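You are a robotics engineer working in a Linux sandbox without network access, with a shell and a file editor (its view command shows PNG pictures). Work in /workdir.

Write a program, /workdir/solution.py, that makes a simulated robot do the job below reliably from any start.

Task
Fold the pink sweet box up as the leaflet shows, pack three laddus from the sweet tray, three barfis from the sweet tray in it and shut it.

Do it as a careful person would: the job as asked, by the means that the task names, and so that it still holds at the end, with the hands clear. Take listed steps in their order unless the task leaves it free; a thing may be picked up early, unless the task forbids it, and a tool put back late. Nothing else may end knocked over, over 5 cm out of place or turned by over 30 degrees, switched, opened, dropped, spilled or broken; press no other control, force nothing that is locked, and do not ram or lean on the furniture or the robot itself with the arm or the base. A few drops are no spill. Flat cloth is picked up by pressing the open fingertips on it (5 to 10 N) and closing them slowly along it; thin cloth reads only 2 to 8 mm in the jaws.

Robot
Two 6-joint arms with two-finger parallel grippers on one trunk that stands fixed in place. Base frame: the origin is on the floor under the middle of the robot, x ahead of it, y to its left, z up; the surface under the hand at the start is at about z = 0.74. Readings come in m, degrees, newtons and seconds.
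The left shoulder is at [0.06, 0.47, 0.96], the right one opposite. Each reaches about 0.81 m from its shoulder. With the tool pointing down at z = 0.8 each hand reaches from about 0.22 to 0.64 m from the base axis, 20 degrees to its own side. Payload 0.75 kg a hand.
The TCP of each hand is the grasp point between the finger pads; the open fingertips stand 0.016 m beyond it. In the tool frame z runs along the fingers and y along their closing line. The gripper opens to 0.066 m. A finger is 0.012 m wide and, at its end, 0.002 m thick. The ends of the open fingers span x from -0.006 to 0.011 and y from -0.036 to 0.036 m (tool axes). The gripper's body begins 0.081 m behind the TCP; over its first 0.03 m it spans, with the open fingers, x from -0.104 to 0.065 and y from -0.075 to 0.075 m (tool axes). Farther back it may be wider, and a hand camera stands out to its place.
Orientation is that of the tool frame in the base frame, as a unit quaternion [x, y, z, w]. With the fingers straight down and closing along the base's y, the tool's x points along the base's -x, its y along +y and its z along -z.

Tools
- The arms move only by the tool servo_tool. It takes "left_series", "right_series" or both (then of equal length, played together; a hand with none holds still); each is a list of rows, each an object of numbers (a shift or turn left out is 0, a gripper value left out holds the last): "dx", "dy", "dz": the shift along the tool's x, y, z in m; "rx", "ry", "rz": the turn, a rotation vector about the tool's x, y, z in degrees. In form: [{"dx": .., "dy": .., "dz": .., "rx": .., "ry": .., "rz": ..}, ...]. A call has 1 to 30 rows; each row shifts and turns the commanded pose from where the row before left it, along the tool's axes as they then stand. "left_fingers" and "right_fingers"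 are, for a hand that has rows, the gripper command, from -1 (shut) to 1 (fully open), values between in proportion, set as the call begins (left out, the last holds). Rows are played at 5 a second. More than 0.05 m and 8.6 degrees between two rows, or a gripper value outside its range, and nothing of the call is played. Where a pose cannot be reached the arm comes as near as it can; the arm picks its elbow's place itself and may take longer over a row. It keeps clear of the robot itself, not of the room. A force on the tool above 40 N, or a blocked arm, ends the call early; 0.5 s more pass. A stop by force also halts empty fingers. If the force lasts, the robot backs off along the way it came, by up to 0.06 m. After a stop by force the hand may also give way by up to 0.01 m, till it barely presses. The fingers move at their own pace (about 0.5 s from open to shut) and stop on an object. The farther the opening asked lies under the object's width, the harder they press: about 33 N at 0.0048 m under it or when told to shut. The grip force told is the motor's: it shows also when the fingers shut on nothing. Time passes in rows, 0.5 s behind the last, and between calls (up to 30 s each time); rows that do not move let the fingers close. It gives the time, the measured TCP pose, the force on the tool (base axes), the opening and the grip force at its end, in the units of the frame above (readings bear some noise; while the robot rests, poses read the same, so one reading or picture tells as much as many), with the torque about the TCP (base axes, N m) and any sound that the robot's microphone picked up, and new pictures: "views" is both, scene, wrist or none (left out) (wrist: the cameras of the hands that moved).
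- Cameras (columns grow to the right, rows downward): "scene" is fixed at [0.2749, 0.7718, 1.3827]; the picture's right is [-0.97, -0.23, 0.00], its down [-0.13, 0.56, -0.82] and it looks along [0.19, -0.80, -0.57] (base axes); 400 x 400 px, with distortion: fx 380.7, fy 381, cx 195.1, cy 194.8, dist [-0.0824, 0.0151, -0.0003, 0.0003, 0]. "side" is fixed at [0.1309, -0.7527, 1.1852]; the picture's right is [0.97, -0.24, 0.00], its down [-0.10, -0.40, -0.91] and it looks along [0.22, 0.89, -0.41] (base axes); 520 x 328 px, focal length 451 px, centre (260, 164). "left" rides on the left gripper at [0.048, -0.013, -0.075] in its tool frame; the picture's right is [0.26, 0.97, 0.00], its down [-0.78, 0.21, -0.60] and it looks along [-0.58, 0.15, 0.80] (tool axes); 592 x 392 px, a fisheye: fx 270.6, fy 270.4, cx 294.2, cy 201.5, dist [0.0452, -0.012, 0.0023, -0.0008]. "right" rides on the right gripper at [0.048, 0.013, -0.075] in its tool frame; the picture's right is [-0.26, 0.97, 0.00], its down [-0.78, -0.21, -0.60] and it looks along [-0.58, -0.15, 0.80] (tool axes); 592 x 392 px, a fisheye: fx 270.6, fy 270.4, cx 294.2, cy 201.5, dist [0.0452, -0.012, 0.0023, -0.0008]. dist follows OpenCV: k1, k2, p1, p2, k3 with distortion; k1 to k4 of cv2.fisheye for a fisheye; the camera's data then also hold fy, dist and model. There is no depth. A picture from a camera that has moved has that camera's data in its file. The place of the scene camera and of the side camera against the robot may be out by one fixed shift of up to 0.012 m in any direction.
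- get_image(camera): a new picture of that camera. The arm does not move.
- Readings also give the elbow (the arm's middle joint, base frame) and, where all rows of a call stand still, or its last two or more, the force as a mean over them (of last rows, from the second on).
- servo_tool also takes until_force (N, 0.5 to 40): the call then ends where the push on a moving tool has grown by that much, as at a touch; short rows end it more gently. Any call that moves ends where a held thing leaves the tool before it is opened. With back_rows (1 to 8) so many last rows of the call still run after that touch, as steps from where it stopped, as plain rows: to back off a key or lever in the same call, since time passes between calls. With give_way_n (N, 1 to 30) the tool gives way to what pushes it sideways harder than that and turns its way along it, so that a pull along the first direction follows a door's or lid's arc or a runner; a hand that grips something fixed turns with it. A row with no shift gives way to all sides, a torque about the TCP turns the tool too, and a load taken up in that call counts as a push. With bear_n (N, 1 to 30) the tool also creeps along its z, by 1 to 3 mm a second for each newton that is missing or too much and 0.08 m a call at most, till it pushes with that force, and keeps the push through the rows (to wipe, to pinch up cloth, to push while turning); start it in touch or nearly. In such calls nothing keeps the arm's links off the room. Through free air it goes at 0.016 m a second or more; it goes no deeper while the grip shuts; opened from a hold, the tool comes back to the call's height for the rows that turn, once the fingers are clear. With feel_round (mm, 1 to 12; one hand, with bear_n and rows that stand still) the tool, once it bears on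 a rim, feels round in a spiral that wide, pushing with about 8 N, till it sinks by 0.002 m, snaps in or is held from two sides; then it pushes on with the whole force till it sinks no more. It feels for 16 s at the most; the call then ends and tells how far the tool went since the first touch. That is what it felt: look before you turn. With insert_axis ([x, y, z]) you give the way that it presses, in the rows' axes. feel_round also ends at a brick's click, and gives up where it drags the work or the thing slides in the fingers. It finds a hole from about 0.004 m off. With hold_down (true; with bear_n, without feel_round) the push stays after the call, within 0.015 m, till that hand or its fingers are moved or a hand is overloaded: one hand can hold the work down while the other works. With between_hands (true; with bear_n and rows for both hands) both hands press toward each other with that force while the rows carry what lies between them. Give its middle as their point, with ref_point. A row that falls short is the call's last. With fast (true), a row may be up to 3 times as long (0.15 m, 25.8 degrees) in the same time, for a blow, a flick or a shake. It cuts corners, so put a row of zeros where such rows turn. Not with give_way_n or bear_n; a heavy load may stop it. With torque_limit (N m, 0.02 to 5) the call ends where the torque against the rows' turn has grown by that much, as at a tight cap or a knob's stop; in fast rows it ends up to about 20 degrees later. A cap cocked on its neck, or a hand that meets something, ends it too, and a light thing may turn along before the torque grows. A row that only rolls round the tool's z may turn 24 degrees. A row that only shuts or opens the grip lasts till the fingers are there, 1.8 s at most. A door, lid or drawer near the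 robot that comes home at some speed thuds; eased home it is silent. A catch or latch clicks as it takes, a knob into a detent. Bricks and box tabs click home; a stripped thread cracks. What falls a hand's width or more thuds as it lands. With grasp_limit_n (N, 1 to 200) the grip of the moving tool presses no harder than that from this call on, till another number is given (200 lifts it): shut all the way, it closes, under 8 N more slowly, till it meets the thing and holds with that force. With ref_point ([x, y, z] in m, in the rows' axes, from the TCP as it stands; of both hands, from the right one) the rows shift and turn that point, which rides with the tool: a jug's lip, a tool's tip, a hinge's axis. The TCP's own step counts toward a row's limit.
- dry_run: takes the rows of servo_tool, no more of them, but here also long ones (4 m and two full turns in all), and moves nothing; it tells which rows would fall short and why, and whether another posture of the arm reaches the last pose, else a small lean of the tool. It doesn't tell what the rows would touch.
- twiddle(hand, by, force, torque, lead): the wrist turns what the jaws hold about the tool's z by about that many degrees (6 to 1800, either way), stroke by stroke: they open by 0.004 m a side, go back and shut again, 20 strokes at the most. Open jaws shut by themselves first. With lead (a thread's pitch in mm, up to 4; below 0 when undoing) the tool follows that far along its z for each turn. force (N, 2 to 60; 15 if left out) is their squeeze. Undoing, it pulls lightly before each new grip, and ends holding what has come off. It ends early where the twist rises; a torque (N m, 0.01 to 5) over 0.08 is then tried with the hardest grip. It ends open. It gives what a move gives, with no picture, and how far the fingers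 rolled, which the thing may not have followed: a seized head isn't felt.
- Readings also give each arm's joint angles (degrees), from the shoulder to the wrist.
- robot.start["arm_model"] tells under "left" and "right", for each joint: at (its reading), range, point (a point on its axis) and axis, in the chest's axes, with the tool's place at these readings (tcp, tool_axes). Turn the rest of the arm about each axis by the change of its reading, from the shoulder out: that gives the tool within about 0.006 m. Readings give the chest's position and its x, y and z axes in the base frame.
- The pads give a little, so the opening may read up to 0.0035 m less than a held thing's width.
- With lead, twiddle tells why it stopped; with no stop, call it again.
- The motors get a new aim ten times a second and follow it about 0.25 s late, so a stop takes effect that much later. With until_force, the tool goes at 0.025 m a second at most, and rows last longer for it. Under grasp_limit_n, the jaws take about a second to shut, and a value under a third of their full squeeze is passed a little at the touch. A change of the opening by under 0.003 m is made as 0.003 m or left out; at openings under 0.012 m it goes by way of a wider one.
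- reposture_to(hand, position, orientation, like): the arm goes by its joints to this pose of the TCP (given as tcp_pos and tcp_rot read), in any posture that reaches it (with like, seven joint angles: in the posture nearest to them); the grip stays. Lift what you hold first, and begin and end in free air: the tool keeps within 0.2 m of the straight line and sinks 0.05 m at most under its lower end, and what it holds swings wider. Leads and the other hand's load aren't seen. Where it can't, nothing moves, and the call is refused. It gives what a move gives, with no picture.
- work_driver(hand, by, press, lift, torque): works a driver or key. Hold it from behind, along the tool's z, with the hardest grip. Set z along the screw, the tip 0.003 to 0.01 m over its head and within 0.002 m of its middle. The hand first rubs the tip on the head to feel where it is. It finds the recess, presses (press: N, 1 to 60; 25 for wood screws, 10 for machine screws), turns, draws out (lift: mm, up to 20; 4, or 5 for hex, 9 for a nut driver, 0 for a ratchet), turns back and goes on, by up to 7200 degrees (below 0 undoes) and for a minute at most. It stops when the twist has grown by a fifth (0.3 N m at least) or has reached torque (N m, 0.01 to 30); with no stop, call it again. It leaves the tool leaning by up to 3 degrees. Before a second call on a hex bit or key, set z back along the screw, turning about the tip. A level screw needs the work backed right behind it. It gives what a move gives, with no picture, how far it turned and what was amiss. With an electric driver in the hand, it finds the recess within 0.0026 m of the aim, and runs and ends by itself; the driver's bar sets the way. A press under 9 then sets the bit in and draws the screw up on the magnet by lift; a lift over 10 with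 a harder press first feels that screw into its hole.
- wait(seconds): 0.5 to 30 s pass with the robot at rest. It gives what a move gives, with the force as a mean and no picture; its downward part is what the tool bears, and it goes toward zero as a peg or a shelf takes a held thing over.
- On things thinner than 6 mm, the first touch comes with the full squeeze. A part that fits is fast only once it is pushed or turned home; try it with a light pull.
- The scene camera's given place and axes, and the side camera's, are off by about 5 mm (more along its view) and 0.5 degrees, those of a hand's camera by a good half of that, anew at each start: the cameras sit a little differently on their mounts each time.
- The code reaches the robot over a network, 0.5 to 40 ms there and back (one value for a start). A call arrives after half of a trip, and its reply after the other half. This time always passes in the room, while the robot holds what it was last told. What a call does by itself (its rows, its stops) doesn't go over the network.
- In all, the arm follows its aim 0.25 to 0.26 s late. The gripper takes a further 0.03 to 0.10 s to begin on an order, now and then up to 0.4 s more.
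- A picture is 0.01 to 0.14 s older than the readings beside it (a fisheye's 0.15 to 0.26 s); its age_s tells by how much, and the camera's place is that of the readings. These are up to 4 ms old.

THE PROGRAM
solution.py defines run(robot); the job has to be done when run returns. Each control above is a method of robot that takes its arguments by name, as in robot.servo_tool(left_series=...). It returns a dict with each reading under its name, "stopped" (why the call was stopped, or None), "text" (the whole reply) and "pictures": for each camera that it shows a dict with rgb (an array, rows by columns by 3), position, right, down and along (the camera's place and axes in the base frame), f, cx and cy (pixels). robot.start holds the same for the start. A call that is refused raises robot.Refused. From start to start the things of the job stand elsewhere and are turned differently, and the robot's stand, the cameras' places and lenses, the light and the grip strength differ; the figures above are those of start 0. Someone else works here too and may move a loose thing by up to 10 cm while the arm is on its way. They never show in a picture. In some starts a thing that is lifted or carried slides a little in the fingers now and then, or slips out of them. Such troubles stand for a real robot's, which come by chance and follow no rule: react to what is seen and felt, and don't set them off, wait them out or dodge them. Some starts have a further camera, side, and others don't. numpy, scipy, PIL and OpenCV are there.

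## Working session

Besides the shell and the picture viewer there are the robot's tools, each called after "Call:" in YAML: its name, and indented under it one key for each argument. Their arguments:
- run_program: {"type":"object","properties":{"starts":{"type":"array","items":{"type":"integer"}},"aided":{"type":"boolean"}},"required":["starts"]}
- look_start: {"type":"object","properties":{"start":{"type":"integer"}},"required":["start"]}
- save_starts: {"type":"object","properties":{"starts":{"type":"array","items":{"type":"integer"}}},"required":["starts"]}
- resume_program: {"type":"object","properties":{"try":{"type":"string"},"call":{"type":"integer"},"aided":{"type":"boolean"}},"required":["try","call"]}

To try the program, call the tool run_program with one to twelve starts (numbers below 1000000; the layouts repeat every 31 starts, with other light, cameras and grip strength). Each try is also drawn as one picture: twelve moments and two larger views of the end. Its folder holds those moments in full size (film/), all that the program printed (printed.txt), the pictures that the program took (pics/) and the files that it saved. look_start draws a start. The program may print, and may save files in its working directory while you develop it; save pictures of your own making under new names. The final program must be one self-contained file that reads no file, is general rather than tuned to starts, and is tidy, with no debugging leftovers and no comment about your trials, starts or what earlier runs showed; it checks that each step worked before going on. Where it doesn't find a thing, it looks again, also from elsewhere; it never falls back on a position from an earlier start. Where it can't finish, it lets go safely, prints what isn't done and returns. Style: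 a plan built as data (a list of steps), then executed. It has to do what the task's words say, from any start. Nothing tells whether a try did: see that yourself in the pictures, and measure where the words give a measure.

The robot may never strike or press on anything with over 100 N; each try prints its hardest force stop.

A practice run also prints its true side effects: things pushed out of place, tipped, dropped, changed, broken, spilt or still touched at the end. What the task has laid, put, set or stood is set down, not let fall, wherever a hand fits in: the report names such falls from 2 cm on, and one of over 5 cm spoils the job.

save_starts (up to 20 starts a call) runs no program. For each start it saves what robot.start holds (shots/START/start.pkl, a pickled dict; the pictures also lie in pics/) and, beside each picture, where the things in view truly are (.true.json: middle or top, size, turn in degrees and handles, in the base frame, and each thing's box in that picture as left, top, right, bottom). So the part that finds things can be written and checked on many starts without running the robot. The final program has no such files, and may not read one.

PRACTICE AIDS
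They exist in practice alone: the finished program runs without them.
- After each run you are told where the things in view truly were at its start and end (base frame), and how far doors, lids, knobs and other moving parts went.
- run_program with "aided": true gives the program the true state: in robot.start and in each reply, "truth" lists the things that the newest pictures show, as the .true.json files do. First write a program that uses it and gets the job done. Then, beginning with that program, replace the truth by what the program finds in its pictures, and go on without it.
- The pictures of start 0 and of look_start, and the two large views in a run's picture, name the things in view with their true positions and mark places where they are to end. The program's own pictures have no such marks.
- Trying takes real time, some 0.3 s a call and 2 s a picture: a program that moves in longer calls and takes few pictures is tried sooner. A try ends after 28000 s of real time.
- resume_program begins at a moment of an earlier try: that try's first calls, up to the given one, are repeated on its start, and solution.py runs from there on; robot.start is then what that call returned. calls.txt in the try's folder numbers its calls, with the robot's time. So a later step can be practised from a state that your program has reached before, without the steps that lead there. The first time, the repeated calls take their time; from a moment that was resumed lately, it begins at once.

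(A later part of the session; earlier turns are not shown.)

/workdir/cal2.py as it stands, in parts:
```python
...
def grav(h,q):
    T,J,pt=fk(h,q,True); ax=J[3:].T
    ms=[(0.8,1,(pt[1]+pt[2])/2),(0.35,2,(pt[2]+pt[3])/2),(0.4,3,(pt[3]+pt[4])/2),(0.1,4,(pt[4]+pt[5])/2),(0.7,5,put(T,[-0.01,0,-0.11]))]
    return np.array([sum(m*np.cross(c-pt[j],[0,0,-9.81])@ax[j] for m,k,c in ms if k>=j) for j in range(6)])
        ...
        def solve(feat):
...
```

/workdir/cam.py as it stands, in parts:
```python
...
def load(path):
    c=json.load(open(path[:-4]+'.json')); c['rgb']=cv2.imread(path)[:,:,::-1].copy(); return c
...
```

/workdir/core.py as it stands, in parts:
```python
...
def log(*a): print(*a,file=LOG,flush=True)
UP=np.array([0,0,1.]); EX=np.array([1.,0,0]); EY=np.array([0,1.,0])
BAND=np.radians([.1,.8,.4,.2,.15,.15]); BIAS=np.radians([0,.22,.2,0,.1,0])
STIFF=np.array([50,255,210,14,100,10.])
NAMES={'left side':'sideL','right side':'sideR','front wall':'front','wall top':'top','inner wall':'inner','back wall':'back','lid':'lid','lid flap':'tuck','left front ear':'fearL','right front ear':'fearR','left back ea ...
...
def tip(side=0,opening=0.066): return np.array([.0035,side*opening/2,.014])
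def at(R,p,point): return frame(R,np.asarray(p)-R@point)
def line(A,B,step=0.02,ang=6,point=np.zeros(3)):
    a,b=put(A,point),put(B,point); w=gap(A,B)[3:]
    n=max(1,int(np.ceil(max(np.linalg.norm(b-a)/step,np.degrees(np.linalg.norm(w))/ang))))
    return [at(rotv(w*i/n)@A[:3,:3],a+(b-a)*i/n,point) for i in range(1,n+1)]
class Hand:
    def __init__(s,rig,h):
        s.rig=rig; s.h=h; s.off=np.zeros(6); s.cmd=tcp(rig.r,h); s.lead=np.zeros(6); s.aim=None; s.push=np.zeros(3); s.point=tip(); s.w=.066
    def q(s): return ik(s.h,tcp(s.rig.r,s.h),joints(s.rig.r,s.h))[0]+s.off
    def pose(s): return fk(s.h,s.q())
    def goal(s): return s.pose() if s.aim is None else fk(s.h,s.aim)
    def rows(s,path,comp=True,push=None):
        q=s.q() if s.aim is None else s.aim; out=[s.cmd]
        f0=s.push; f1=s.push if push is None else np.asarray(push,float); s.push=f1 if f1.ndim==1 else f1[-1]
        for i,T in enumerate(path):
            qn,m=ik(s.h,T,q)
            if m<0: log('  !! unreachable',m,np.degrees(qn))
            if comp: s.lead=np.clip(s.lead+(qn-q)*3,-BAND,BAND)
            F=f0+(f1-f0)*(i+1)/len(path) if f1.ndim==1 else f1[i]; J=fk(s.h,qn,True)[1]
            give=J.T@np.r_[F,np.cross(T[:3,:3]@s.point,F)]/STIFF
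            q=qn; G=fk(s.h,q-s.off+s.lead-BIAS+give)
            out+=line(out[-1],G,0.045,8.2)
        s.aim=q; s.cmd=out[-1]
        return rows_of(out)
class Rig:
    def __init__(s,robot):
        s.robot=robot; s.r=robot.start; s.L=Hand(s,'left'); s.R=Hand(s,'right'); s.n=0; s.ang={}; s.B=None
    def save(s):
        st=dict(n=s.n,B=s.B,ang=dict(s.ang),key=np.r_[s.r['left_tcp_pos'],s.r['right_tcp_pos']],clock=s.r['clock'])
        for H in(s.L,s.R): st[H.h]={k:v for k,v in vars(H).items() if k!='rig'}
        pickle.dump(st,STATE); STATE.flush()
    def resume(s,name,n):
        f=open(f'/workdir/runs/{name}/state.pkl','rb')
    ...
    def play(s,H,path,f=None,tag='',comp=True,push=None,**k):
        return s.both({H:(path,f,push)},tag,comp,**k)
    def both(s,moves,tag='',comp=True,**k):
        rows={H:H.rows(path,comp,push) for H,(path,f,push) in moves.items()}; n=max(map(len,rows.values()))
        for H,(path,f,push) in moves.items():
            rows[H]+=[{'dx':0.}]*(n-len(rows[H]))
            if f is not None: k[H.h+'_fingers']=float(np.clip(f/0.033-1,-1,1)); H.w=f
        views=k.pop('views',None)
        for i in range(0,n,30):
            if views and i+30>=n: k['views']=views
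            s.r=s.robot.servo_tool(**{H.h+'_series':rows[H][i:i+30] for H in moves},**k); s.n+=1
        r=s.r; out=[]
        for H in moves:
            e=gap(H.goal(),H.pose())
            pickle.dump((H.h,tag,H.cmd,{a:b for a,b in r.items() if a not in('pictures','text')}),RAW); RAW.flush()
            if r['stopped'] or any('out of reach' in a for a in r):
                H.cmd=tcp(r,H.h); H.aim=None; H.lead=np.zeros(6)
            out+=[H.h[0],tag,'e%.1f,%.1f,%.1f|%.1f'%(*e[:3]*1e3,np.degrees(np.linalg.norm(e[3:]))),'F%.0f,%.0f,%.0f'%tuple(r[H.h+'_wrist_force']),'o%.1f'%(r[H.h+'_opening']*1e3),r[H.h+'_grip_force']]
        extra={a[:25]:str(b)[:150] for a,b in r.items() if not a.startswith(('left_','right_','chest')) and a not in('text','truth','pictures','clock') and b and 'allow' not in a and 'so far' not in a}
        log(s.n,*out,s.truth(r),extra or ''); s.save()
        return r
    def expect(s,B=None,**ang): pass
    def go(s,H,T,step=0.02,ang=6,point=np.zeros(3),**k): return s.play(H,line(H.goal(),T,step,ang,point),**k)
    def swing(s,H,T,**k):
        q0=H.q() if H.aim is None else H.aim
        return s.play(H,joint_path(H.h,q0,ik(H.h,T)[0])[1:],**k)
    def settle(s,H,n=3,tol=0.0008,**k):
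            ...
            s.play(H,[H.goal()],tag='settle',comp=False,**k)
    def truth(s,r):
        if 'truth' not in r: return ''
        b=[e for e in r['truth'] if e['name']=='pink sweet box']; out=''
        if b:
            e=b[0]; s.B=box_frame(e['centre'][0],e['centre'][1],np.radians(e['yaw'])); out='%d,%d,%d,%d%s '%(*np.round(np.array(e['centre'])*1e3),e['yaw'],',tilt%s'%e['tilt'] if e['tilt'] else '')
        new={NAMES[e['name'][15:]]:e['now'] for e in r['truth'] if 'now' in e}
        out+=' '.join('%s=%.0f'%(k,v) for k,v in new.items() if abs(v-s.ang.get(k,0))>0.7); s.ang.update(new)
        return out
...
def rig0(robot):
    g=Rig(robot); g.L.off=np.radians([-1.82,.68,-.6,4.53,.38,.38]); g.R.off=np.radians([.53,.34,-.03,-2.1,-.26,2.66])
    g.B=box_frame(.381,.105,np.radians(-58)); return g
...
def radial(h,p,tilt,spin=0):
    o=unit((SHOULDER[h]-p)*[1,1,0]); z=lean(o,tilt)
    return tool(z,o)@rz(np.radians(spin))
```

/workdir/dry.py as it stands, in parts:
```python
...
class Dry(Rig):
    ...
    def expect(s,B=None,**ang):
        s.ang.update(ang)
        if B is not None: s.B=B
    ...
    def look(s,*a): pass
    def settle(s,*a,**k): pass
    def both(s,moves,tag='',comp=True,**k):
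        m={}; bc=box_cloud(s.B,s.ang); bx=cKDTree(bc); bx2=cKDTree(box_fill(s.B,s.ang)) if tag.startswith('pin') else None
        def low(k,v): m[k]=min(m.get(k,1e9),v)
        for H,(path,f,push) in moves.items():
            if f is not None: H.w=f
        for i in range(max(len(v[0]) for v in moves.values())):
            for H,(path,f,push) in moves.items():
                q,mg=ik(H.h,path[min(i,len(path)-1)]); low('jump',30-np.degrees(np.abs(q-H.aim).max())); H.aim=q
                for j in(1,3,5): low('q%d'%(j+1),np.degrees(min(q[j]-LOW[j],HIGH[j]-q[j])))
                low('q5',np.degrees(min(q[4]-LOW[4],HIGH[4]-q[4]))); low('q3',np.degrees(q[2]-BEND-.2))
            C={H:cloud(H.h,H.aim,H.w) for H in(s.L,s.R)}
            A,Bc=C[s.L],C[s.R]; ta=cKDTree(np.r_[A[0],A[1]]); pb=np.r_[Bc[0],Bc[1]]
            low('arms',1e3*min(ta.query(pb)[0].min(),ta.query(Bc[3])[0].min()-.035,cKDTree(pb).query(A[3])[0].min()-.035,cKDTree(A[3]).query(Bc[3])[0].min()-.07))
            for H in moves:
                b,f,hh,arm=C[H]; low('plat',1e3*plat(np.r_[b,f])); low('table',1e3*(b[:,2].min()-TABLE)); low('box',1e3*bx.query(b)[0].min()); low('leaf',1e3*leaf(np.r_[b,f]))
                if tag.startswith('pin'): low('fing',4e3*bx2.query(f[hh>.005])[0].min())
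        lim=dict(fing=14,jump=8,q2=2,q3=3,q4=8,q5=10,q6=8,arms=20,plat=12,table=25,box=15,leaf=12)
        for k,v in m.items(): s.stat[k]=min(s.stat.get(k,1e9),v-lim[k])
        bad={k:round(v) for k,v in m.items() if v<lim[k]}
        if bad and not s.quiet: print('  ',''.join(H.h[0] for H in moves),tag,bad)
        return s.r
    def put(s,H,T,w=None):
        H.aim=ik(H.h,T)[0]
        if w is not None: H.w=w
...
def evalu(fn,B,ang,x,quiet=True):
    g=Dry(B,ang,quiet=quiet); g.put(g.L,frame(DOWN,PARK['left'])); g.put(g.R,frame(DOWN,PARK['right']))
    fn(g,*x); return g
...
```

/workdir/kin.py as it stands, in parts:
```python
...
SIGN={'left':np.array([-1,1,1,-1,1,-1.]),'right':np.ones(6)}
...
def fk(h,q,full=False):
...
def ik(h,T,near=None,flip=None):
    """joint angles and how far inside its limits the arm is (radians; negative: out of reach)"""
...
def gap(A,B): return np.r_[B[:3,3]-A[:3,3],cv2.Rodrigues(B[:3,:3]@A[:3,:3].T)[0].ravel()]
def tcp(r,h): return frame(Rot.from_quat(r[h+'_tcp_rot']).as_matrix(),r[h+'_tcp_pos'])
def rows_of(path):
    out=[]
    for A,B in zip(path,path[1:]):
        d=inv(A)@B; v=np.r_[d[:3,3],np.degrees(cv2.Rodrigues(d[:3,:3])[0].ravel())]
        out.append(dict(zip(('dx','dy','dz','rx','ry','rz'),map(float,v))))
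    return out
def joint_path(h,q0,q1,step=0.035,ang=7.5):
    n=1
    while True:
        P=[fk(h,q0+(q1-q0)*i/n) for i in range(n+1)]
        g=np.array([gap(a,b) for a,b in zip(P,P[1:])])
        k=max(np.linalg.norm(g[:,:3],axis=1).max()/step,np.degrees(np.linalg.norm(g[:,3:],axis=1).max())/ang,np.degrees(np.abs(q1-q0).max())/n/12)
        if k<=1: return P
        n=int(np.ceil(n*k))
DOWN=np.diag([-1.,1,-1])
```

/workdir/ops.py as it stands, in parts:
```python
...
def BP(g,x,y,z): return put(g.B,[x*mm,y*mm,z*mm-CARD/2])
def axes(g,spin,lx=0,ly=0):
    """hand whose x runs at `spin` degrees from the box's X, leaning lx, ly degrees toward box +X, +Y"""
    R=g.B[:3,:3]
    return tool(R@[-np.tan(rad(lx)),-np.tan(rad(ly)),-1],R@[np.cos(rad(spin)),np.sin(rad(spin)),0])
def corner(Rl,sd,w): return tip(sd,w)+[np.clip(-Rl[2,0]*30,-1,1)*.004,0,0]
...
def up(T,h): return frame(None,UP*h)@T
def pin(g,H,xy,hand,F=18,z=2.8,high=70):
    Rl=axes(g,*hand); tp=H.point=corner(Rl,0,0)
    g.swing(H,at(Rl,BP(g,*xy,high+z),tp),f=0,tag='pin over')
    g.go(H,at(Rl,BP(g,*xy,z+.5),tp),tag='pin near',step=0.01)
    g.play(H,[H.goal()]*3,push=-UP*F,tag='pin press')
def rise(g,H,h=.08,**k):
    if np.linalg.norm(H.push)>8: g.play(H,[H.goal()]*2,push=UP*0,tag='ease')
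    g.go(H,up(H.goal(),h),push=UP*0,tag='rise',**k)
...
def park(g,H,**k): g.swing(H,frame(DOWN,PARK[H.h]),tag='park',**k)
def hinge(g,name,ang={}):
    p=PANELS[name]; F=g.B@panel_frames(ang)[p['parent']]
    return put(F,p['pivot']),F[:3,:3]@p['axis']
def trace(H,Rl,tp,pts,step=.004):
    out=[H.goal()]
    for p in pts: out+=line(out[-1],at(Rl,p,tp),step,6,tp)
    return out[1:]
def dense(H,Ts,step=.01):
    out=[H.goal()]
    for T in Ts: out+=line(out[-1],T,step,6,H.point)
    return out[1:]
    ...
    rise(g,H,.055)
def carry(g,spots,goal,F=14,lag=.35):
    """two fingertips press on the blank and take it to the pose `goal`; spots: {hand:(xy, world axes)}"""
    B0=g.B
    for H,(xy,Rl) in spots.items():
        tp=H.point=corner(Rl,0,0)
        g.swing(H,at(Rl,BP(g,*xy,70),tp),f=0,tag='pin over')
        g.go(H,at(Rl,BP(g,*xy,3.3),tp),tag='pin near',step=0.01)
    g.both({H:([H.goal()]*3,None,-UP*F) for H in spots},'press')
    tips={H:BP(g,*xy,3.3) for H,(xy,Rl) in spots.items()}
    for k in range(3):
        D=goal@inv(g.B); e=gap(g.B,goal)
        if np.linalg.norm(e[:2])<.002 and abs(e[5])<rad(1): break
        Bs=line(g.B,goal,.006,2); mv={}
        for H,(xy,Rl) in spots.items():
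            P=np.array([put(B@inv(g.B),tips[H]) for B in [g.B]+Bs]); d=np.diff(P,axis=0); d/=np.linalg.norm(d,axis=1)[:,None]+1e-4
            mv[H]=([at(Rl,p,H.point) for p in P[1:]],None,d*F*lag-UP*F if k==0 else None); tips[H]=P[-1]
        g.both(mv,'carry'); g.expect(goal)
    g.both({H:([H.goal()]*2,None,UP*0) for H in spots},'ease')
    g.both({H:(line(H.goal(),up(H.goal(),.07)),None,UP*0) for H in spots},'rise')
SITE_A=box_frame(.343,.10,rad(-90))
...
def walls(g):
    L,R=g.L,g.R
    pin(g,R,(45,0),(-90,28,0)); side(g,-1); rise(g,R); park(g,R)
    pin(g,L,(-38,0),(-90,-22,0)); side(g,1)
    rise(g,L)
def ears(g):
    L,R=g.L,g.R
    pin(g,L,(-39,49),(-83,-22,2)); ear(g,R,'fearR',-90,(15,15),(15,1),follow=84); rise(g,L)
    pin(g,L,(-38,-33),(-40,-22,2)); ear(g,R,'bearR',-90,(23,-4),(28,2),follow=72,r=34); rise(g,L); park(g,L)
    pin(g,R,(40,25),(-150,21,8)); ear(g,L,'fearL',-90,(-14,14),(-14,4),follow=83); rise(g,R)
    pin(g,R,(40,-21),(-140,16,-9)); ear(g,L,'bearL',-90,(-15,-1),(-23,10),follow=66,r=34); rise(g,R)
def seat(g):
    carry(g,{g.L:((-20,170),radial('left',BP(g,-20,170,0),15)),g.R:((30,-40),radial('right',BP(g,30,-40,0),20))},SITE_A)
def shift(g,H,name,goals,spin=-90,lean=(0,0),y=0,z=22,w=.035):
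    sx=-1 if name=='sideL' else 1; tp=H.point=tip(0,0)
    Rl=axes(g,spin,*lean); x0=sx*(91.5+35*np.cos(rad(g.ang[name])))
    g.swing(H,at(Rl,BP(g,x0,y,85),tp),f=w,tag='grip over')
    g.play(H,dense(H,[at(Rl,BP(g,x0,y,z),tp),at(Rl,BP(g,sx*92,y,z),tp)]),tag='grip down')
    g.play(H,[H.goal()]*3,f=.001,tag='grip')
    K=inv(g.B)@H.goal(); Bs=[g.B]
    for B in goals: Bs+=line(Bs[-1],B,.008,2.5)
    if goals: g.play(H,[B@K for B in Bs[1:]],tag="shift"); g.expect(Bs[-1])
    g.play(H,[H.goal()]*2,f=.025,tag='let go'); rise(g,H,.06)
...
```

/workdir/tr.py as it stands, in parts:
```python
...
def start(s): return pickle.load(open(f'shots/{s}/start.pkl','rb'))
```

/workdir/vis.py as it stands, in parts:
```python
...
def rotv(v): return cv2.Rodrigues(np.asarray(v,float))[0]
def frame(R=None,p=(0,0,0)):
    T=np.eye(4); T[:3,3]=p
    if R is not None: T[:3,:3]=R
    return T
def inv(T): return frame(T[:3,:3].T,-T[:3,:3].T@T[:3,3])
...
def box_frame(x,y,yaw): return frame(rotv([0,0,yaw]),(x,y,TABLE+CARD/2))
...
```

```bash
cd /workdir && cat > id2.py <<'E'
from kin import *
from cal2 import grav
import pickle,glob,tr
from scipy.optimize import least_squares
np.set_printoptions(suppress=True,precision=2,linewidth=200)
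for d,s in(('runs/027_start0',0),('runs/027_start17',17)):
    D=pickle.load(open(d+'/id.pkl','rb')); r0=tr.start(s)
    for hh in SIGN:
        F=[(fk(h,q),ik(h,tcp(r,h))[0],np.sign(q-q0),grav(h,q),np.abs(q-q0)>np.radians(2.5)) for h,tag,q,q0,r in D if h==hh and tag=='free']
        C,Q,S,G,M=map(np.array,zip(*F)); T0=tcp(r0,hh)
        def res(x):
            K=T0@frame(rotv(x[3:6]),x[:3])@inv(T0)
            E=np.degrees(np.array([ik(hh,K@c)[0] for c in C])-Q)
            return np.r_[((E-S*x[6:12]-G*x[12:18])*M).ravel(),x[12:18]*.02]
        o=least_squares(res,np.zeros(18),x_scale=[1e-3]*3+[.01]*3+[1]*12); x=o.x
        T=T0@frame(rotv(x[3:6]),x[:3])
        print(s,hh,'p0',T0[:3,3]*1e3,'dp',(T[:3,3]-T0[:3,3])*1e3,'rot meas',np.degrees(gap(frame(DOWN),T0)[3:]),'cmd',np.degrees(gap(frame(DOWN),T)[3:]))
        print('   band',x[6:12],'g',x[12:],'sd',np.sqrt((o.fun[:-6].reshape(-1,6)**2).sum(0)/M.sum(0)),'G',G.mean(0))
for s in range(0,31,4):
    r0=tr.start(s); print(s,*[(tcp(r0,h)[:3,3]*1e3,np.degrees(gap(frame(DOWN),tcp(r0,h))[3:])) for h in SIGN])
E
OMP_NUM_THREADS=1 python id2.py
```

```text
0 left p0 [ 279.7   70.3 1057. ] dp [-0.4   0.85  8.52] rot meas [ 0.8   0.46 -0.34] cmd [-0.14  0.1  -0.21]
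   band [0.03 0.75 0.41 0.16 0.22 0.15] g [-0.   -0.17 -0.06 -0.42 -0.49  0.18] sd [0.1  0.14 0.2  0.13 0.2  0.15] G [ 0.    6.29  3.39  0.    0.04 -0.  ]
0 right p0 [ 336.8 -246.5 1019. ] dp [0.41 0.42 5.08] rot meas [-0.46  0.46  0.23] cmd [ 0.13 -0.25  0.25]
   band [0.09 0.75 0.47 0.2  0.2  0.23] g [ 0.   -0.15 -0.1  -0.8  -0.88 -5.94] sd [0.13 0.13 0.18 0.15 0.17 0.19] G [ 0.    6.41  3.49  0.07  0.05 -0.  ]
17 left p0 [ 351.2   27.6 1012.5] dp [-0.01  0.23  9.4 ] rot meas [ 0.92  0.46 -0.34] cmd [-0.15  0.01 -0.24]
   band [0.05 0.75 0.41 0.19 0.19 0.19] g [-0.   -0.15 -0.07 -0.55 -0.88 -4.26] sd [0.12 0.15 0.21 0.14 0.2  0.17] G [ 0.    6.29  3.39  0.    0.04 -0.  ]
17 right p0 [ 363.4 -286.1  983.3] dp [0.75 0.53 6.69] rot meas [-0.34  0.57  0.23] cmd [ 0.22 -0.41  0.22]
   band [0.06 0.79 0.41 0.21 0.27 0.24] g [ -0.    -0.19  -0.09  -1.2   -1.23 -12.37] sd [0.11 0.13 0.18 0.13 0.18 0.23] G [ 0.    6.41  3.49  0.07  0.05 -0.  ]
0 (array([ 279.7,   70.3, 1057. ]), array([ 0.8 ,  0.46, -0.34])) (array([ 336.8, -246.5, 1019. ]), array([-0.46,  0.46,  0.23]))
4 (array([ 340. ,   94.4, 1009. ]), array([ 0.8 ,  0.57, -0.23])) (array([ 345.6, -234. , 1018.4]), array([-0.46,  0.46,  0.23]))
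8 (array([ 331.8,  119.1, 1009.3]), array([ 0.69,  0.57, -0.11])) (array([ 329.3, -126.3, 1027.4]), array([-0.8 ,  0.57,  0.34]))
12 (array([ 344. ,   75.8, 1013.5]), array([ 0.8 ,  0.57, -0.34])) (array([ 423.4, -299.1,  997.9]), array([-0.34,  0.8 ,  0.23]))
16 (array([ 345.1,   70.2, 1009.8]), array([ 0.69,  0.57, -0.23])) (array([ 473.9, -355.8, 1009.7]), array([-0.23,  0.8 ,  0.23]))
20 (array([341.4,  87. , 982.5]), array([ 0.8 ,  0.57, -0.34])) (array([ 358.1, -213.9, 1033.5]), array([-0.46,  0.46,  0.23]))
24 (array([ 271.6,   99.2, 1073.3]), array([ 0.8 ,  0.46, -0.23])) (array([ 309.5, -170.6, 1066.9]), array([-0.57,  0.46,  0.23]))
28 (array([336.3, 105.9, 993.6]), array([ 0.8 ,  0.46, -0.34])) (array([ 412.5, -246.2, 1015. ]), array([-0.46,  0.69,  0.23]))
```

```bash
cd /workdir && cp core.py ops.py old/ && cat runs/024_start0/solution.py | tail -12 && python - <<'E'
import re
s=open('core.py').read()
s=s.replace("""BAND=np.radians([.1,.8,.4,.2,.15,.15]); BIAS=np.radians([0,.22,.2,0,.1,0])
STIFF=np.array([50,255,210,14,100,10.])""","""BAND=np.radians([.05,.72,.40,.18,.2,.18])
STIFF=np.array([68,350,380,60,90,10.])
def sag(h,q):
    T,J,pt=fk(h,q,True); ax=J[3:].T
    ms=[(0.8,1,(pt[1]+pt[2])/2),(0.35,2,(pt[2]+pt[3])/2),(0.4,3,(pt[3]+pt[4])/2),(0.1,4,(pt[4]+pt[5])/2),(0.7,5,put(T,[-0.01,0,-0.11]))]
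    G=np.array([sum(m*np.cross(c-pt[j],[0,0,-9.81])@ax[j] for m,k,c in ms if k>=j) for j in range(6)])
    return G*np.radians([0,.17,.08,.65,.8,0])""")
a=s.index("class Hand:"); b=s.index("class Rig:")
s=s[:a]+'''class Hand:
    def __init__(s,rig,h):
        s.rig=rig; s.h=h; s.off=np.zeros(6); s.point=tip(); s.w=.066; s.reset(); s.cmd[:3,:3]=DOWN
    def reset(s):
        q=s.q()-s.off; s.cmd=fk(s.h,q-sag(s.h,q)); s.aim=None; s.lead=np.zeros(6); s.bias=np.zeros(6); s.trim=np.zeros(6); s.give=np.zeros(6); s.push=np.zeros(3)
    def q(s): return ik(s.h,tcp(s.rig.r,s.h))[0]+s.off
    def pose(s): return fk(s.h,s.q())
    def goal(s): return s.pose() if s.aim is None else fk(s.h,s.aim)
    def error(s): return put(s.goal(),s.point)-put(s.pose(),s.point)
    def rows(s,path,comp=True,push=None):
        q=s.q() if s.aim is None else s.aim; out=[s.cmd]
        f0=s.push; f1=s.push if push is None else np.asarray(push,float); s.push=f1 if f1.ndim==1 else f1[-1]
        for i,T in enumerate(path):
            qn,m=ik(s.h,T,q)
            if m<0: log('  !! unreachable',m,np.degrees(qn))
            F=f0+(f1-f0)*(i+1)/len(path) if f1.ndim==1 else f1[i]; J=fk(s.h,qn,True)[1]
            give=J.T@np.r_[F,np.cross(T[:3,:3]@s.point,F)]/STIFF
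            if comp: s.lead=np.clip(s.lead+(qn-q)*8+(give-s.give)*3,-BAND,BAND)
            q=qn; s.give=give; G=fk(s.h,q-s.off+s.lead+s.bias-sag(s.h,q)+give)
            out+=line(out[-1],G,0.045,8.2)
        s.aim=q; s.cmd=out[-1]
        return rows_of(out)
'''+s[b:]
s=s.replace("def both(s,moves,tag='',comp=True,**k):","def both(s,moves,tag='',comp=True,free=0,**k):")
s=s.replace("""                H.cmd=tcp(r,H.h); H.aim=None; H.lead=np.zeros(6)
""","""                H.reset()
            elif free: H.bias=np.clip(H.bias+free*(H.aim-H.q()),-.03,.03)
""")
s=s.replace("return s.play(H,joint_path(H.h,q0,ik(H.h,T)[0])[1:],**k)","return s.play(H,joint_path(H.h,q0,ik(H.h,T)[0])[1:],free=.5,**k)")
a=s.index("    def settle("); b=s.index("    def truth(")
s=s[:a]+'''    def firm(s,H,n=2,tol=.001,mask=np.ones(3),top=15,**k):
        """raises the push till the tool is at its goal"""
        for i in range(n):
            e=H.error()*mask
            if np.linalg.norm(e)<tol: break
            T,J,_=fk(H.h,H.aim,True); J=J[:3]+np.cross(J[3:].T,T[:3,:3]@H.point).T
            F=H.push+.8*np.linalg.solve(J/STIFF@J.T,e); F*=min(1,top/np.linalg.norm(F))
            s.play(H,[H.goal()]*2,push=F,tag='firm %.0f,%.0f,%.0f'%tuple(F),**k)
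'''+s[b:]
open('core.py','w').write(s)
s=open('ops.py').read()
a=s.index("def carry("); b=s.index("SITE_A=")
s=s[:a]+'''def carry(g,spots,goal,F=12,lag=.35):
    """two fingertips press on the blank and take it to the pose `goal`; spots: {hand:(xy, lean)}"""
    ax=lambda H,p,t:radial(H.h,p,t)
    for H,(xy,t) in spots.items():
        Rl=ax(H,BP(g,*xy,0),t); tp=H.point=corner(Rl,0,0)
        g.swing(H,at(Rl,BP(g,*xy,70),tp),f=0,tag='pin over')
        g.go(H,at(Rl,BP(g,*xy,3.3),tp),tag='pin near',step=0.01)
    g.both({H:([H.goal()]*3,None,-UP*F) for H in spots},'press')
    B0=g.B; Bs=line(B0,goal,.006,1.5); mv={}
    for H,(xy,t) in spots.items():
        P=np.array([put(B@inv(B0),put(H.goal(),H.point)) for B in [B0]+Bs]); d=np.diff(P,axis=0); d/=np.linalg.norm(d,axis=1)[:,None]+1e-4
        mv[H]=([at(B[:3,:3]@B0[:3,:3].T@H.goal()[:3,:3],p,H.point) for B,p in zip(Bs,P[1:])],None,d*F*lag-UP*F)
    g.both(mv,'carry'); g.expect(goal)
    g.both({H:([H.goal()]*3,None,UP*0) for H in spots},'ease')
    g.both({H:(line(H.goal(),up(H.goal(),.07)),None,UP*0) for H in spots},'rise')
'''+s[b:]
a=s.index("def seat("); b=s.index("def shift(")
s=s[:a]+'''def seat(g):
    carry(g,{g.L:((-108,92),12),g.R:((112,-40),12)},SITE_A)
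'''+s[b:]
open('ops.py','w').write(s)
E
cat > body.py <<'E'
from ops import *
def f(g):
    seat(g); park(g,g.L); park(g,g.R); g.look('scene')
    walls(g); ears(g); park(g,g.L); park(g,g.R); g.look('scene')
E
cat > d2.py <<'E'
from dry import *
from body import *
evalu(f,box_frame(.381,.105,rad(-58)),{},[],quiet=False)
E
OMP_NUM_THREADS=1 python d2.py
cat > solution.py <<'E'
import sys; sys.path.insert(0,'/workdir')
from body import *
def run(robot):
    g=rig0(robot); g.ang={n:0. for n in PANELS}
    f(g)
E
```

```text
import sys; sys.path.insert(0,'/workdir')
from ops import *
def run(robot):
    g=rig0(robot); g.ang={n:0. for n in PANELS}
    seat(g); park(g,g.L); g.look('scene'); walls(g); g.look('scene'); ears(g); park(g,g.R); park(g,g.L); g.look('scene'); g.look('side')
   r arc {'arms': 7}
   l pin over {'arms': 20}
   l pin near {'arms': 18, 'fing': 12}
   l pin press {'fing': 12}
   r pin over {'arms': 9}
   r pin near {'arms': 13}
```

Call:
run_program:
  starts: [0]
  aided: true

```text
start 0: the program ran to its end; ended at 236 s after 105 calls; force stops 10, the hardest at 57 N; side effects: none; picture: runs/028_start0/film.png
truly, at the start (base frame, m): pink sweet box middle [0.381, 0.105, 0.741], turned -58.0 degrees; laddu middle [0.314, -0.228, 0.76], turned -97.0 degrees; pink sweet box inside top [0.383, 0.106, 0.743], turned -58.0 degrees; laddu middle [0.464, -0.22, 0.76], turned -177.0 degrees; laddu middle [0.389, -0.224, 0.76], turned -137.0 degrees; barfi middle [0.46, -0.144, 0.754], turned 89.0 degrees; barfi middle [0.385, -0.148, 0.754], turned 94.0 degrees; barfi middle [0.31, -0.152, 0.754], turned 99.0 degrees; sweet tray middle [0.387, -0.186, 0.747], turned 93.0 degrees; pink sweet box front wall middle [0.304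, 0.056, 0.741], turned to -0.0 degrees (shut 90.0, open 0.0); pink sweet box wall top middle [0.282, 0.043, 0.741], turned to -0.0 degrees (shut 90.0, open 0.0); pink sweet box inner wall middle [0.26, 0.029, 0.741], turned to 0.0 degrees (shut 90.0, open 0.0); pink sweet box left front ear middle [0.241, 0.152, 0.741], turned to -0.0 degrees (shut 90.0, open 0.0); pink sweet box left side middle [0.321, 0.202, 0.741], turned to 0.0 degrees (shut 90.0, open 0.0); pink sweet box right front ear middle [0.362, -0.041, 0.741], turned to -0.0 degrees (shut 90.0, open 0.0); pink sweet box right side middle [0.442, 0.008, 0.741], turned to 0.0 degrees (shut 90.0, open 0.0)
truly, at the end (base frame, m): pink sweet box middle [0.395, 0.104, 0.742], turned -90.0 degrees; laddu middle [0.314, -0.228, 0.76], turned -97.0 degrees; pink sweet box inside top [0.397, 0.104, 0.743], turned -90.0 degrees; laddu middle [0.464, -0.22, 0.76], turned -177.0 degrees; laddu middle [0.389, -0.224, 0.76], turned -137.0 degrees; barfi middle [0.46, -0.144, 0.754], turned 89.0 degrees; barfi middle [0.385, -0.148, 0.754], turned 94.0 degrees; barfi middle [0.31, -0.152, 0.754], turned 99.0 degrees; sweet tray middle [0.387, -0.186, 0.747], turned 93.0 degrees; pink sweet box left front ear middle [0.301, 0.218, 0.742], turned to 0.0 degrees (shut 90.0, open 0.0); pink sweet box left side middle [0.395, 0.218, 0.742], turned to 0.0 degrees (shut 90.0, open 0.0); pink sweet box left back ear middle [0.486, 0.218, 0.742], turned to 0.1 degrees (shut 90.0, open 0.0); pink sweet box right front ear middle [0.301, -0.01, 0.742], turned to 0.0 degrees (shut 90.0, open 0.0); pink sweet box front wall middle [0.303, 0.104, 0.741], turned to -0.0 degrees (shut 90.0, open 0.0); pink sweet box right side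 middle [0.395, -0.01, 0.742], turned to 0.1 degrees (shut 90.0, open 0.0); pink sweet box wall top middle [0.278, 0.104, 0.741], turned to 0.0 degrees (shut 90.0, open 0.0)
truly, parts that move: pink sweet box front wall turns from 90 (shut) to 0 (open) degrees: -0 at the start, -0 to 0.2 on the way, -0 at the end; pink sweet box wall top turns from 90 (shut) to 0 (open) degrees: -0 at the start, -0 to -0 on the way, 0 at the end; pink sweet box inner wall turns from 90 (shut) to 0 (open) degrees: 0 at the start, 0 to 0 on the way, 0 at the end; pink sweet box left front ear turns from 90 (shut) to 0 (open) degrees: -0 at the start, -0 to -0 on the way, 0 at the end; pink sweet box left side turns from 90 (shut) to 0 (open) degrees: 0 at the start, 0 to 0.2 on the way, 0 at the end; pink sweet box right front ear turns from 90 (shut) to 0 (open) degrees: -0 at the start, -0 to 0.2 on the way, 0 at the end; pink sweet box right side turns from 90 (shut) to 0 (open) degrees: 0 at the start, 0 to 0.6 on the way, 0.1 at the end; pink sweet box left back ear turns from 90 (shut) to 0 (open) degrees: 0 at the start, 0 to 0.1 on the way, 0.1 at the end
```

```bash
cd /workdir && ./lg 130
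```

```text
6 l carry e0.8,-0.8,-0.7|0.3 F-5,6,12 r carry e0.5,-0.7,0.5|0.3 F3,0,8 350,97,-87  
11    look scene 350,97,-87  | 
15 l over e0.4,0.5,-1.2|0.2 F-1,1,0 o40.0 0.1 350,97,-87  
18 l meet e-0.5,-3.2,0.1|0.3 F-2,9,6 o40.7 2.9 350,97,-87  
20 l arc e-3.3,-11.7,2.7|1.8 F-1,2,1 o40.0 0.1 350,96,-87  
21 l off e0.2,-1.4,-0.5|0.5 F2,-1,-1 o40.0 0.0 350,96,-87  
23 l meet e-0.6,5.9,-0.1|1.5 F-8,9,14 o41.1 3.3 350,96,-87  
24 l up e-1.9,-6.3,1.2|0.7 F-2,1,2 o40.0 0.1 350,96,-87  
25 l over e-3.2,-3.8,-1.3|0.7 F-1,1,1 o40.0 0.0 350,96,-87  
26 wait 12 350,96,-87 
27 l back e-0.0,-2.1,-0.1|0.6 F2,-2,-1 o40.0 0.0 350,96,-87  
35 r over e-0.1,-0.9,-0.3|0.4 F-2,-2,0 o40.0 0.0 350,96,-87  
38 r meet e0.0,1.0,0.2|0.3 F-3,-11,8 o41.1 3.7 349,96,-87  
40 r arc e-10.1,11.1,3.4|2.0 F-3,-5,1 o40.0 0.0 350,96,-87  
41 r off e2.0,-0.5,-1.9|0.4 F3,3,-1 o40.0 0.1 350,96,-87  
43 r meet e3.9,-2.0,0.5|0.5 F-3,-4,2 o40.3 0.3 350,96,-87  
44 r up e-3.3,5.2,1.3|0.8 F-2,-4,0 o40.0 0.0 349,96,-87  
45 r over e-3.4,1.5,-2.5|0.4 F-2,-4,-0 o40.0 0.1 349,96,-87  
46 wait 12 349,96,-87 
47 r back e0.7,0.2,-2.7|0.3 F3,3,-2 o40.0 0.0 349,97,-87  
56 r fearR e59.4,11.3,53.9|28.3 F-1,-1,7 o45.1 0.0 352,101,-88  {'stopped': 'stopped in row 6 (right hand): the force on the tool 
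57 r fearR e-1.9,-2.9,-4.5|1.1 F2,4,-1 o45.1 0.1 327,89,-95  
58 r fearR e-2.0,-2.3,-2.7|0.9 F-2,-3,0 o45.1 0.1 327,89,-95  
59 wait 8 327,89,-95 
60 r back e-0.7,-3.3,-2.9|0.7 F-1,-3,1 o45.1 0.0 327,89,-95  
  !! unreachable -0.009607910315491353 [46.9 70.6 44.4 20.  48.8 29.5]
  !! unreachable -0.018961345475197344 [46.7 71.1 42.6 19.7 50.1 25.2]
  !! unreachable -0.029077203383122807 [46.5 71.7 40.7 19.5 51.4 20.8]
69 r bearR e-18.8,26.1,36.3|30.3 F5,5,3 o44.4 0.0 361,119,-78  {'stopped': 'stopped in row 9 (right hand): the force on the tool p
70 r bearR e27.2,29.1,-28.5|42.4 F-4,-2,3 o44.8 0.0 371,114,-75  {'right hand out of reach, ': 'row 7 (row 7: joint 2 at its end (
71 r bearR e4.3,-6.9,-10.3|1.0 F-3,-5,1 o45.1 0.0 370,106,-76  
72 wait 8 370,106,-76 
73 r back e2.5,-7.3,-10.4|1.0 F-3,-3,1 o45.1 0.1 370,106,-76  
83 l fearL e40.1,2.6,53.9|31.0 F-1,2,5 o44.8 0.1 377,97,-74  {'stopped': 'stopped in row 4 (left hand): the force on the tool pass
84 l fearL e-1.1,1.0,-1.4|0.4 F0,0,-1 o44.8 0.0 357,102,-68  
85 l fearL e-2.3,1.6,-2.0|0.8 F-2,2,0 o44.8 0.1 357,102,-68  
86 wait 8 357,102,-68 
87 l back e-0.8,2.0,-1.6|0.5 F-1,0,1 o44.8 0.0 357,102,-68  
95 l bearL e-43.5,-29.3,43.6|38.3 F4,-2,3 o44.4 0.0 382,84,-77  {'stopped': 'stopped in row 5 (left hand): the force on the tool p
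96 l bearL e-4.5,1.8,-3.2|1.1 F3,-1,-2 o44.8 0.1 395,104,-90  
97 l bearL e-3.1,2.4,-2.1|1.2 F-1,1,1 o44.8 0.1 395,104,-90  
98 wait 8 395,104,-90 
99 l back e-4.5,3.5,-1.9|1.2 F-2,1,1 o44.8 0.0 395,104,-90  
105    look scene 395,104,-90  | 
55 r ear down e36.9,2.5,88.9|4.8 F-2,-2,6 o45.1 0.4 349,97,741,-87  {'stopped': 'stopped in row 2 (right hand): the force on the tool passed its limit at 57 N (the readings are from after the stop); the commanded pose is
56 r fearR e59.4,11.3,53.9|28.3 F-1,-1,7 o45.1 0.0 352,101,741,-88  {'stopped': 'stopped in row 6 (right hand): the force on the tool passed its limit at 48 N (the readings are from after the stop); the commanded pose is
68 r ear down e-28.8,11.5,80.9|6.4 F2,2,4 o44.8 0.1 344,100,741,-83  {'stopped': 'stopped in row 3 (right hand): the force on the tool passed its limit at 42 N (the readings are from after the stop); the commanded pose i
```

```bash
cd /workdir && sed -n 12,21p runs/028_start0/log.txt | cut -c1-120 && python - <<'E'
s=open('core.py').read()
s=s.replace("""        log(s.n,*out,s.truth(r),extra or ''); s.save()
        return r""","""        log(s.n,*out,s.truth(r),extra or ''); s.save()
        if r['stopped'] and 'until_force' not in k: raise Stop(r['stopped'])
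        return r""")
s=s.replace("class Hand:","class Stop(Exception): pass\nclass Hand:")
s=s.replace("    def expect(s,B=None,**ang): pass","""    def expect(s,B=None,**ang):
        for k,v in ang.items():
            if v>15 and s.ang[k]<v*.3: raise Stop(k+' did not follow')""")
open('core.py','w').write(s)
E
cat > body.py <<'E'
from ops import *
def trial(g,H,name,xy,o,hand,N,T,da,top=12,w=.04):
    Rl=axes(g,*hand); o=g.B[:3,:3]@np.r_[o,0]
    sd=np.sign(Rl[:,1]@o); tp=corner(Rl,sd,w); H.point=tp; e=BP(g,*xy,0)
    g.go(H,at(Rl,e+o*.007+UP*.012,tp),tag='x',f=w,push=UP*0,free=.3)
    g.play(H,[at(Rl,e+o*.006+UP*z,tp) for z in(.006,.003,.0005)]+[at(Rl,e+o*.006,tp)]*2,push=[UP*0]*3+[-UP*3,-UP*5],tag='x')
    g.play(H,trace(H,Rl,tp,[e],.0015)+[at(Rl,e,tp)]*2,push=-o*(N+2)-UP*4,tag='x')
    f0=g.r[H.h+'_grip_force']
    c,ax=hinge(g,name); e=put(H.pose(),tp)-c; e0=put(inv(g.B),c+e)*1e3
    A=np.r_[0,np.arange(2,top+.1,da)]; Q=[rotv(ax*rad(a)) for a in A]
    g.play(H,[at(q@Rl,c+q@e,tp) for q,a in zip(Q,A)],push=[q@(-o*N+UP*T*min(1,a/10)) for q,a in zip(Q,A)],tag='x')
    core.log('TRIAL',H.h,hand,N,T,da,'edge',e0,'grip',f0,g.r[H.h+'_grip_force'],'ang',g.ang[name],'err',g.B[:3,:3].T@H.error()*1e3,'F',g.r[H.h+'_wrist_force'])
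    g.play(H,dense(H,[at(Rl,put(H.goal(),tp)+o*.012,tp)]),push=UP*0,tag='x')
def f(g):
    L,R=g.L,g.R
    for s,H in((-1,L),(1,R)):
        n='sideL' if s<0 else 'sideR'
        if s>0: rise(g,R); rise(g,L); park(g,R); pin(g,L,(-50,0),(-90,-26,0))
        g.swing(H,at(axes(g,-90,s*9,0),BP(g,s*125,0,70),tip()),tag='x')
        for N,T,da,ln in((4,3,2.5,9),(7,3,2.5,9),(10,3,2.5,9),(14,3,2.5,9),(7,0,2.5,9),(10,0,2.5,9),(10,0,1.2,9),(10,2,2.5,3),(10,2,2.5,16),(7,2,2.5,-2)):
            trial(g,H,n,(s*136.5,0),(s,0),(-90,s*ln,0),N,T,da)
E
cat > solution.py <<'E'
import sys; sys.path.insert(0,'/workdir')
from body import *
def run(robot):
    g=Rig(robot).resume('028_start0',14)
    try: f(g)
    except Stop as e: log('STOP',e)
E
```

```text
12 r pin over e-1.1,0.3,-0.3|0.4 F-2,-2,1 o0.0 24.7 350,97,742,-87  
13 r pin near e-0.1,2.1,0.5|0.2 F-2,-3,2 o0.0 24.3 350,97,741,-87  
14 r pin press e0.2,2.3,-0.2|0.4 F2,4,15 o0.0 24.4 350,97,741,-87  
15 l over e0.4,0.5,-1.2|0.2 F-1,1,0 o40.0 0.1 350,97,741,-87  
16 l down e0.1,-1.4,-0.4|0.3 F-0,1,5 o40.0 0.1 350,97,741,-87  
17 l press e0.3,-1.3,-0.4|0.2 F-2,2,14 o40.0 0.1 350,97,741,-87  
18 l meet e-0.5,-3.2,0.1|0.3 F-2,9,6 o40.7 2.9 350,97,741,-87  
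19 l push e-0.4,-3.3,0.2|0.4 F-1,5,-0 o40.7 2.5 350,96,741,-87  
edge at [-134.3   -0.5   -1. ]
20 l arc e-3.3,-11.7,2.7|1.8 F-1,2,1 o40.0 0.1 350,96,741,-87  
```

Call:
resume_program:
  try: "028_start0"
  call: 14
  aided: true

```text
start 0: the program ran to its end; ended at 181 s after 109 calls; force stops 0; side effects: sweet box is still touched; picture: runs/029_start0/film.png
truly, at the start (base frame, m): pink sweet box middle [0.381, 0.105, 0.741], turned -58.0 degrees; laddu middle [0.314, -0.228, 0.76], turned -97.0 degrees; pink sweet box inside top [0.383, 0.106, 0.743], turned -58.0 degrees; laddu middle [0.464, -0.22, 0.76], turned -177.0 degrees; laddu middle [0.389, -0.224, 0.76], turned -137.0 degrees; barfi middle [0.46, -0.144, 0.754], turned 89.0 degrees; barfi middle [0.385, -0.148, 0.754], turned 94.0 degrees; barfi middle [0.31, -0.152, 0.754], turned 99.0 degrees; sweet tray middle [0.387, -0.186, 0.747], turned 93.0 degrees; pink sweet box front wall middle [0.304, 0.056, 0.741], turned to -0.0 degrees (shut 90.0, open 0.0); pink sweet box wall top middle [0.282, 0.043, 0.741], turned to -0.0 degrees (shut 90.0, open 0.0); pink sweet box inner wall middle [0.26, 0.029, 0.741], turned to 0.0 degrees (shut 90.0, open 0.0); pink sweet box left front ear middle [0.241, 0.152, 0.741], turned to -0.0 degrees (shut 90.0, open 0.0); pink sweet box left side middle [0.321, 0.202, 0.741], turned to 0.0 degrees (shut 90.0, open 0.0); pink sweet box right front ear middle [0.362, -0.041, 0.741], turned to -0.0 degrees (shut 90.0, open 0.0); pink sweet box right side middle [0.442, 0.008, 0.741], turned to 0.0 degrees (shut 90.0, open 0.0)
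truly, at the end (base frame, m): pink sweet box middle [0.352, 0.098, 0.741], turned -87.0 degrees; laddu middle [0.314, -0.228, 0.76], turned -97.0 degrees; pink sweet box inside top [0.354, 0.098, 0.743], turned -87.0 degrees; laddu middle [0.464, -0.22, 0.76], turned -177.0 degrees; laddu middle [0.389, -0.224, 0.76], turned -137.0 degrees; barfi middle [0.46, -0.144, 0.754], turned 89.0 degrees; barfi middle [0.385, -0.148, 0.754], turned 94.0 degrees; barfi middle [0.31, -0.152, 0.754], turned 99.0 degrees; pink sweet box right side middle [0.359, -0.016, 0.742], turned to 0.0 degrees (shut 90.0, open 0.0); pink sweet box left side middle [0.346, 0.212, 0.742], turned to 0.0 degrees (shut 90.0, open 0.0); pink sweet box right front ear middle [0.265, -0.022, 0.742], turned to 0.0 degrees (shut 90.0, open 0.0); pink sweet box left back ear middle [0.437, 0.217, 0.742], turned to 0.0 degrees (shut 90.0, open 0.0); pink sweet box back wall middle [0.444, 0.103, 0.741], turned to 0.0 degrees (shut 90.0, open 0.0); pink sweet box right back ear middle [0.45, -0.011, 0.742], turned to 0.1 degrees (shut 90.0, open 0.0); pink sweet box front wall middle [0.261, 0.092, 0.742], turned to 0.0 degrees (shut 90.0, open 0.0); pink sweet box left front ear middle [0.251, 0.206, 0.742], turned to 0.0 degrees (shut 90.0, open 0.0)
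truly, parts that move: pink sweet box front wall turns from 90 (shut) to 0 (open) degrees: -0 at the start, -0 to -0 on the way, 0 at the end; pink sweet box wall top turns from 90 (shut) to 0 (open) degrees: -0 at the start, -0 to -0 on the way, 0 at the end; pink sweet box inner wall turns from 90 (shut) to 0 (open) degrees: 0 at the start, 0 to 0 on the way, -0 at the end; pink sweet box left front ear turns from 90 (shut) to 0 (open) degrees: -0 at the start, -0 to -0 on the way, 0 at the end; pink sweet box left side turns from 90 (shut) to 0 (open) degrees: 0 at the start, 0 to 11.7 on the way, 0 at the end; pink sweet box right front ear turns from 90 (shut) to 0 (open) degrees: -0 at the start, -0 to -0 on the way, 0 at the end; pink sweet box right side turns from 90 (shut) to 0 (open) degrees: 0 at the start, 0 to 13.2 on the way, 0 at the end; pink sweet box left back ear turns from 90 (shut) to 0 (open) degrees: 0 at the start, 0 to 0 on the way, 0 at the end
```

```bash
cd /workdir && grep -h "TRIAL\|STOP\|resum" $(./last)/log.txt | cut -c1-170
```

```text
resumed 14 27.6 27.6 [ 0.3  0.   0.2 -0.1  0.1  0. ]
TRIAL left (-90, -9, 0) 4 3 2.5 edge [-133.2   -1.1   -1. ] grip 2.5 0.1 ang 0.2 err [-9.1  2.  -2.8] F [-0.8, 0.9, 1.2]
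TRIAL left (-90, -9, 0) 7 3 2.5 edge [-133.7   -0.6   -1. ] grip 4.9 4.1 ang 11.0 err [ 0.  -0.1  0.5] F [-2.0, 8.8, -1.1]
TRIAL left (-90, -9, 0) 10 3 2.5 edge [-133.4   -1.2   -0.8] grip 4.9 4.9 ang 11.7 err [-0.3  0.1  0.3] F [-2.3, 11.3, -1.4]
TRIAL left (-90, -9, 0) 14 3 2.5 edge [-132.9   -1.8   -1.2] grip 6.2 6.6 ang 10.9 err [-0.8 -0.2  0.5] F [-2.1, 15.0, -0.1]
TRIAL left (-90, -9, 0) 7 0 2.5 edge [-133.5   -1.    -1.2] grip 4.5 3.0 ang 9.7 err [ 0.5 -0.1  1.3] F [-1.8, 7.8, -1.6]
TRIAL left (-90, -9, 0) 10 0 2.5 edge [-133.3   -1.4   -1. ] grip 5.0 4.4 ang 11.3 err [ 0.  -0.3  0.7] F [-1.5, 10.3, -1.1]
TRIAL left (-90, -9, 0) 10 0 1.2 edge [-132.9   -2.2   -1.1] grip 6.7 4.9 ang 10.2 err [ 0.4 -0.   0.7] F [-1.4, 10.9, -0.8]
TRIAL left (-90, -3, 0) 10 2 2.5 edge [-132.8   -2.2   -1.1] grip 5.8 4.5 ang 11.7 err [-0.1 -0.3 -0.4] F [-3.4, 13.5, 3.5]
TRIAL left (-90, -16, 0) 10 2 2.5 edge [-133.2   -0.9   -0.7] grip 4.0 4.3 ang 9.9 err [-0.1 -0.4  1.3] F [-2.1, 10.5, -1.6]
TRIAL left (-90, 2, 0) 7 2 2.5 edge [-123.    -2.7    2. ] grip 0.0 0.0 ang 0.0 err [-13.5   5.6  -2.8] F [-1.1, 1.7, 0.6]
TRIAL right (-90, 9, 0) 4 3 2.5 edge [135.    1.   -0.8] grip 2.9 0.0 ang 0.2 err [11.   8.  -4.7] F [-2.3, -3.4, 0.5]
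TRIAL right (-90, 9, 0) 7 3 2.5 edge [135.8   0.3  -0.6] grip 3.4 3.4 ang 12.8 err [ 0.2  0.2 -0.5] F [-3.5, -11.3, -1.9]
TRIAL right (-90, 9, 0) 10 3 2.5 edge [135.    0.1  -0.7] grip 6.5 4.8 ang 13.2 err [-0.  -0.1 -0.2] F [-2.2, -14.7, -1.0]
TRIAL right (-90, 9, 0) 14 3 2.5 edge [134.1  -1.3  -0.5] grip 7.3 6.4 ang 12.0 err [ 0.4 -0.1  0.5] F [-2.4, -18.5, -0.1]
TRIAL right (-90, 9, 0) 7 0 2.5 edge [135.4   0.5  -0.7] grip 4.7 3.3 ang 10.5 err [-0.4 -0.1  1.7] F [-2.3, -10.3, -0.9]
TRIAL right (-90, 9, 0) 10 0 2.5 edge [134.5  -0.4  -0.5] grip 6.4 4.9 ang 11.4 err [-0.5  0.2  1.5] F [-2.5, -14.5, -0.7]
TRIAL right (-90, 9, 0) 10 0 1.2 edge [134.7  -1.2  -0.6] grip 6.8 4.4 ang 9.9 err [-0.3  0.1  1.7] F [-1.9, -14.3, -0.5]
TRIAL right (-90, 3, 0) 10 2 2.5 edge [135.1  -0.7  -0.7] grip 7.2 5.7 ang 12.1 err [-0. -0. -0.] F [-3.2, -16.5, 1.8]
TRIAL right (-90, 16, 0) 10 2 2.5 edge [135.5  -0.1  -0.2] grip 6.1 5.1 ang 12.4 err [-0.  -0.1 -0.2] F [-2.9, -13.2, -0.3]
TRIAL right (-90, -2, 0) 7 2 2.5 edge [113.8 -18.9   1.8] grip 0.1 0.1 ang 0.0 err [16.  12.6 -4.2] F [-2.9, -4.5, 0.0]
```

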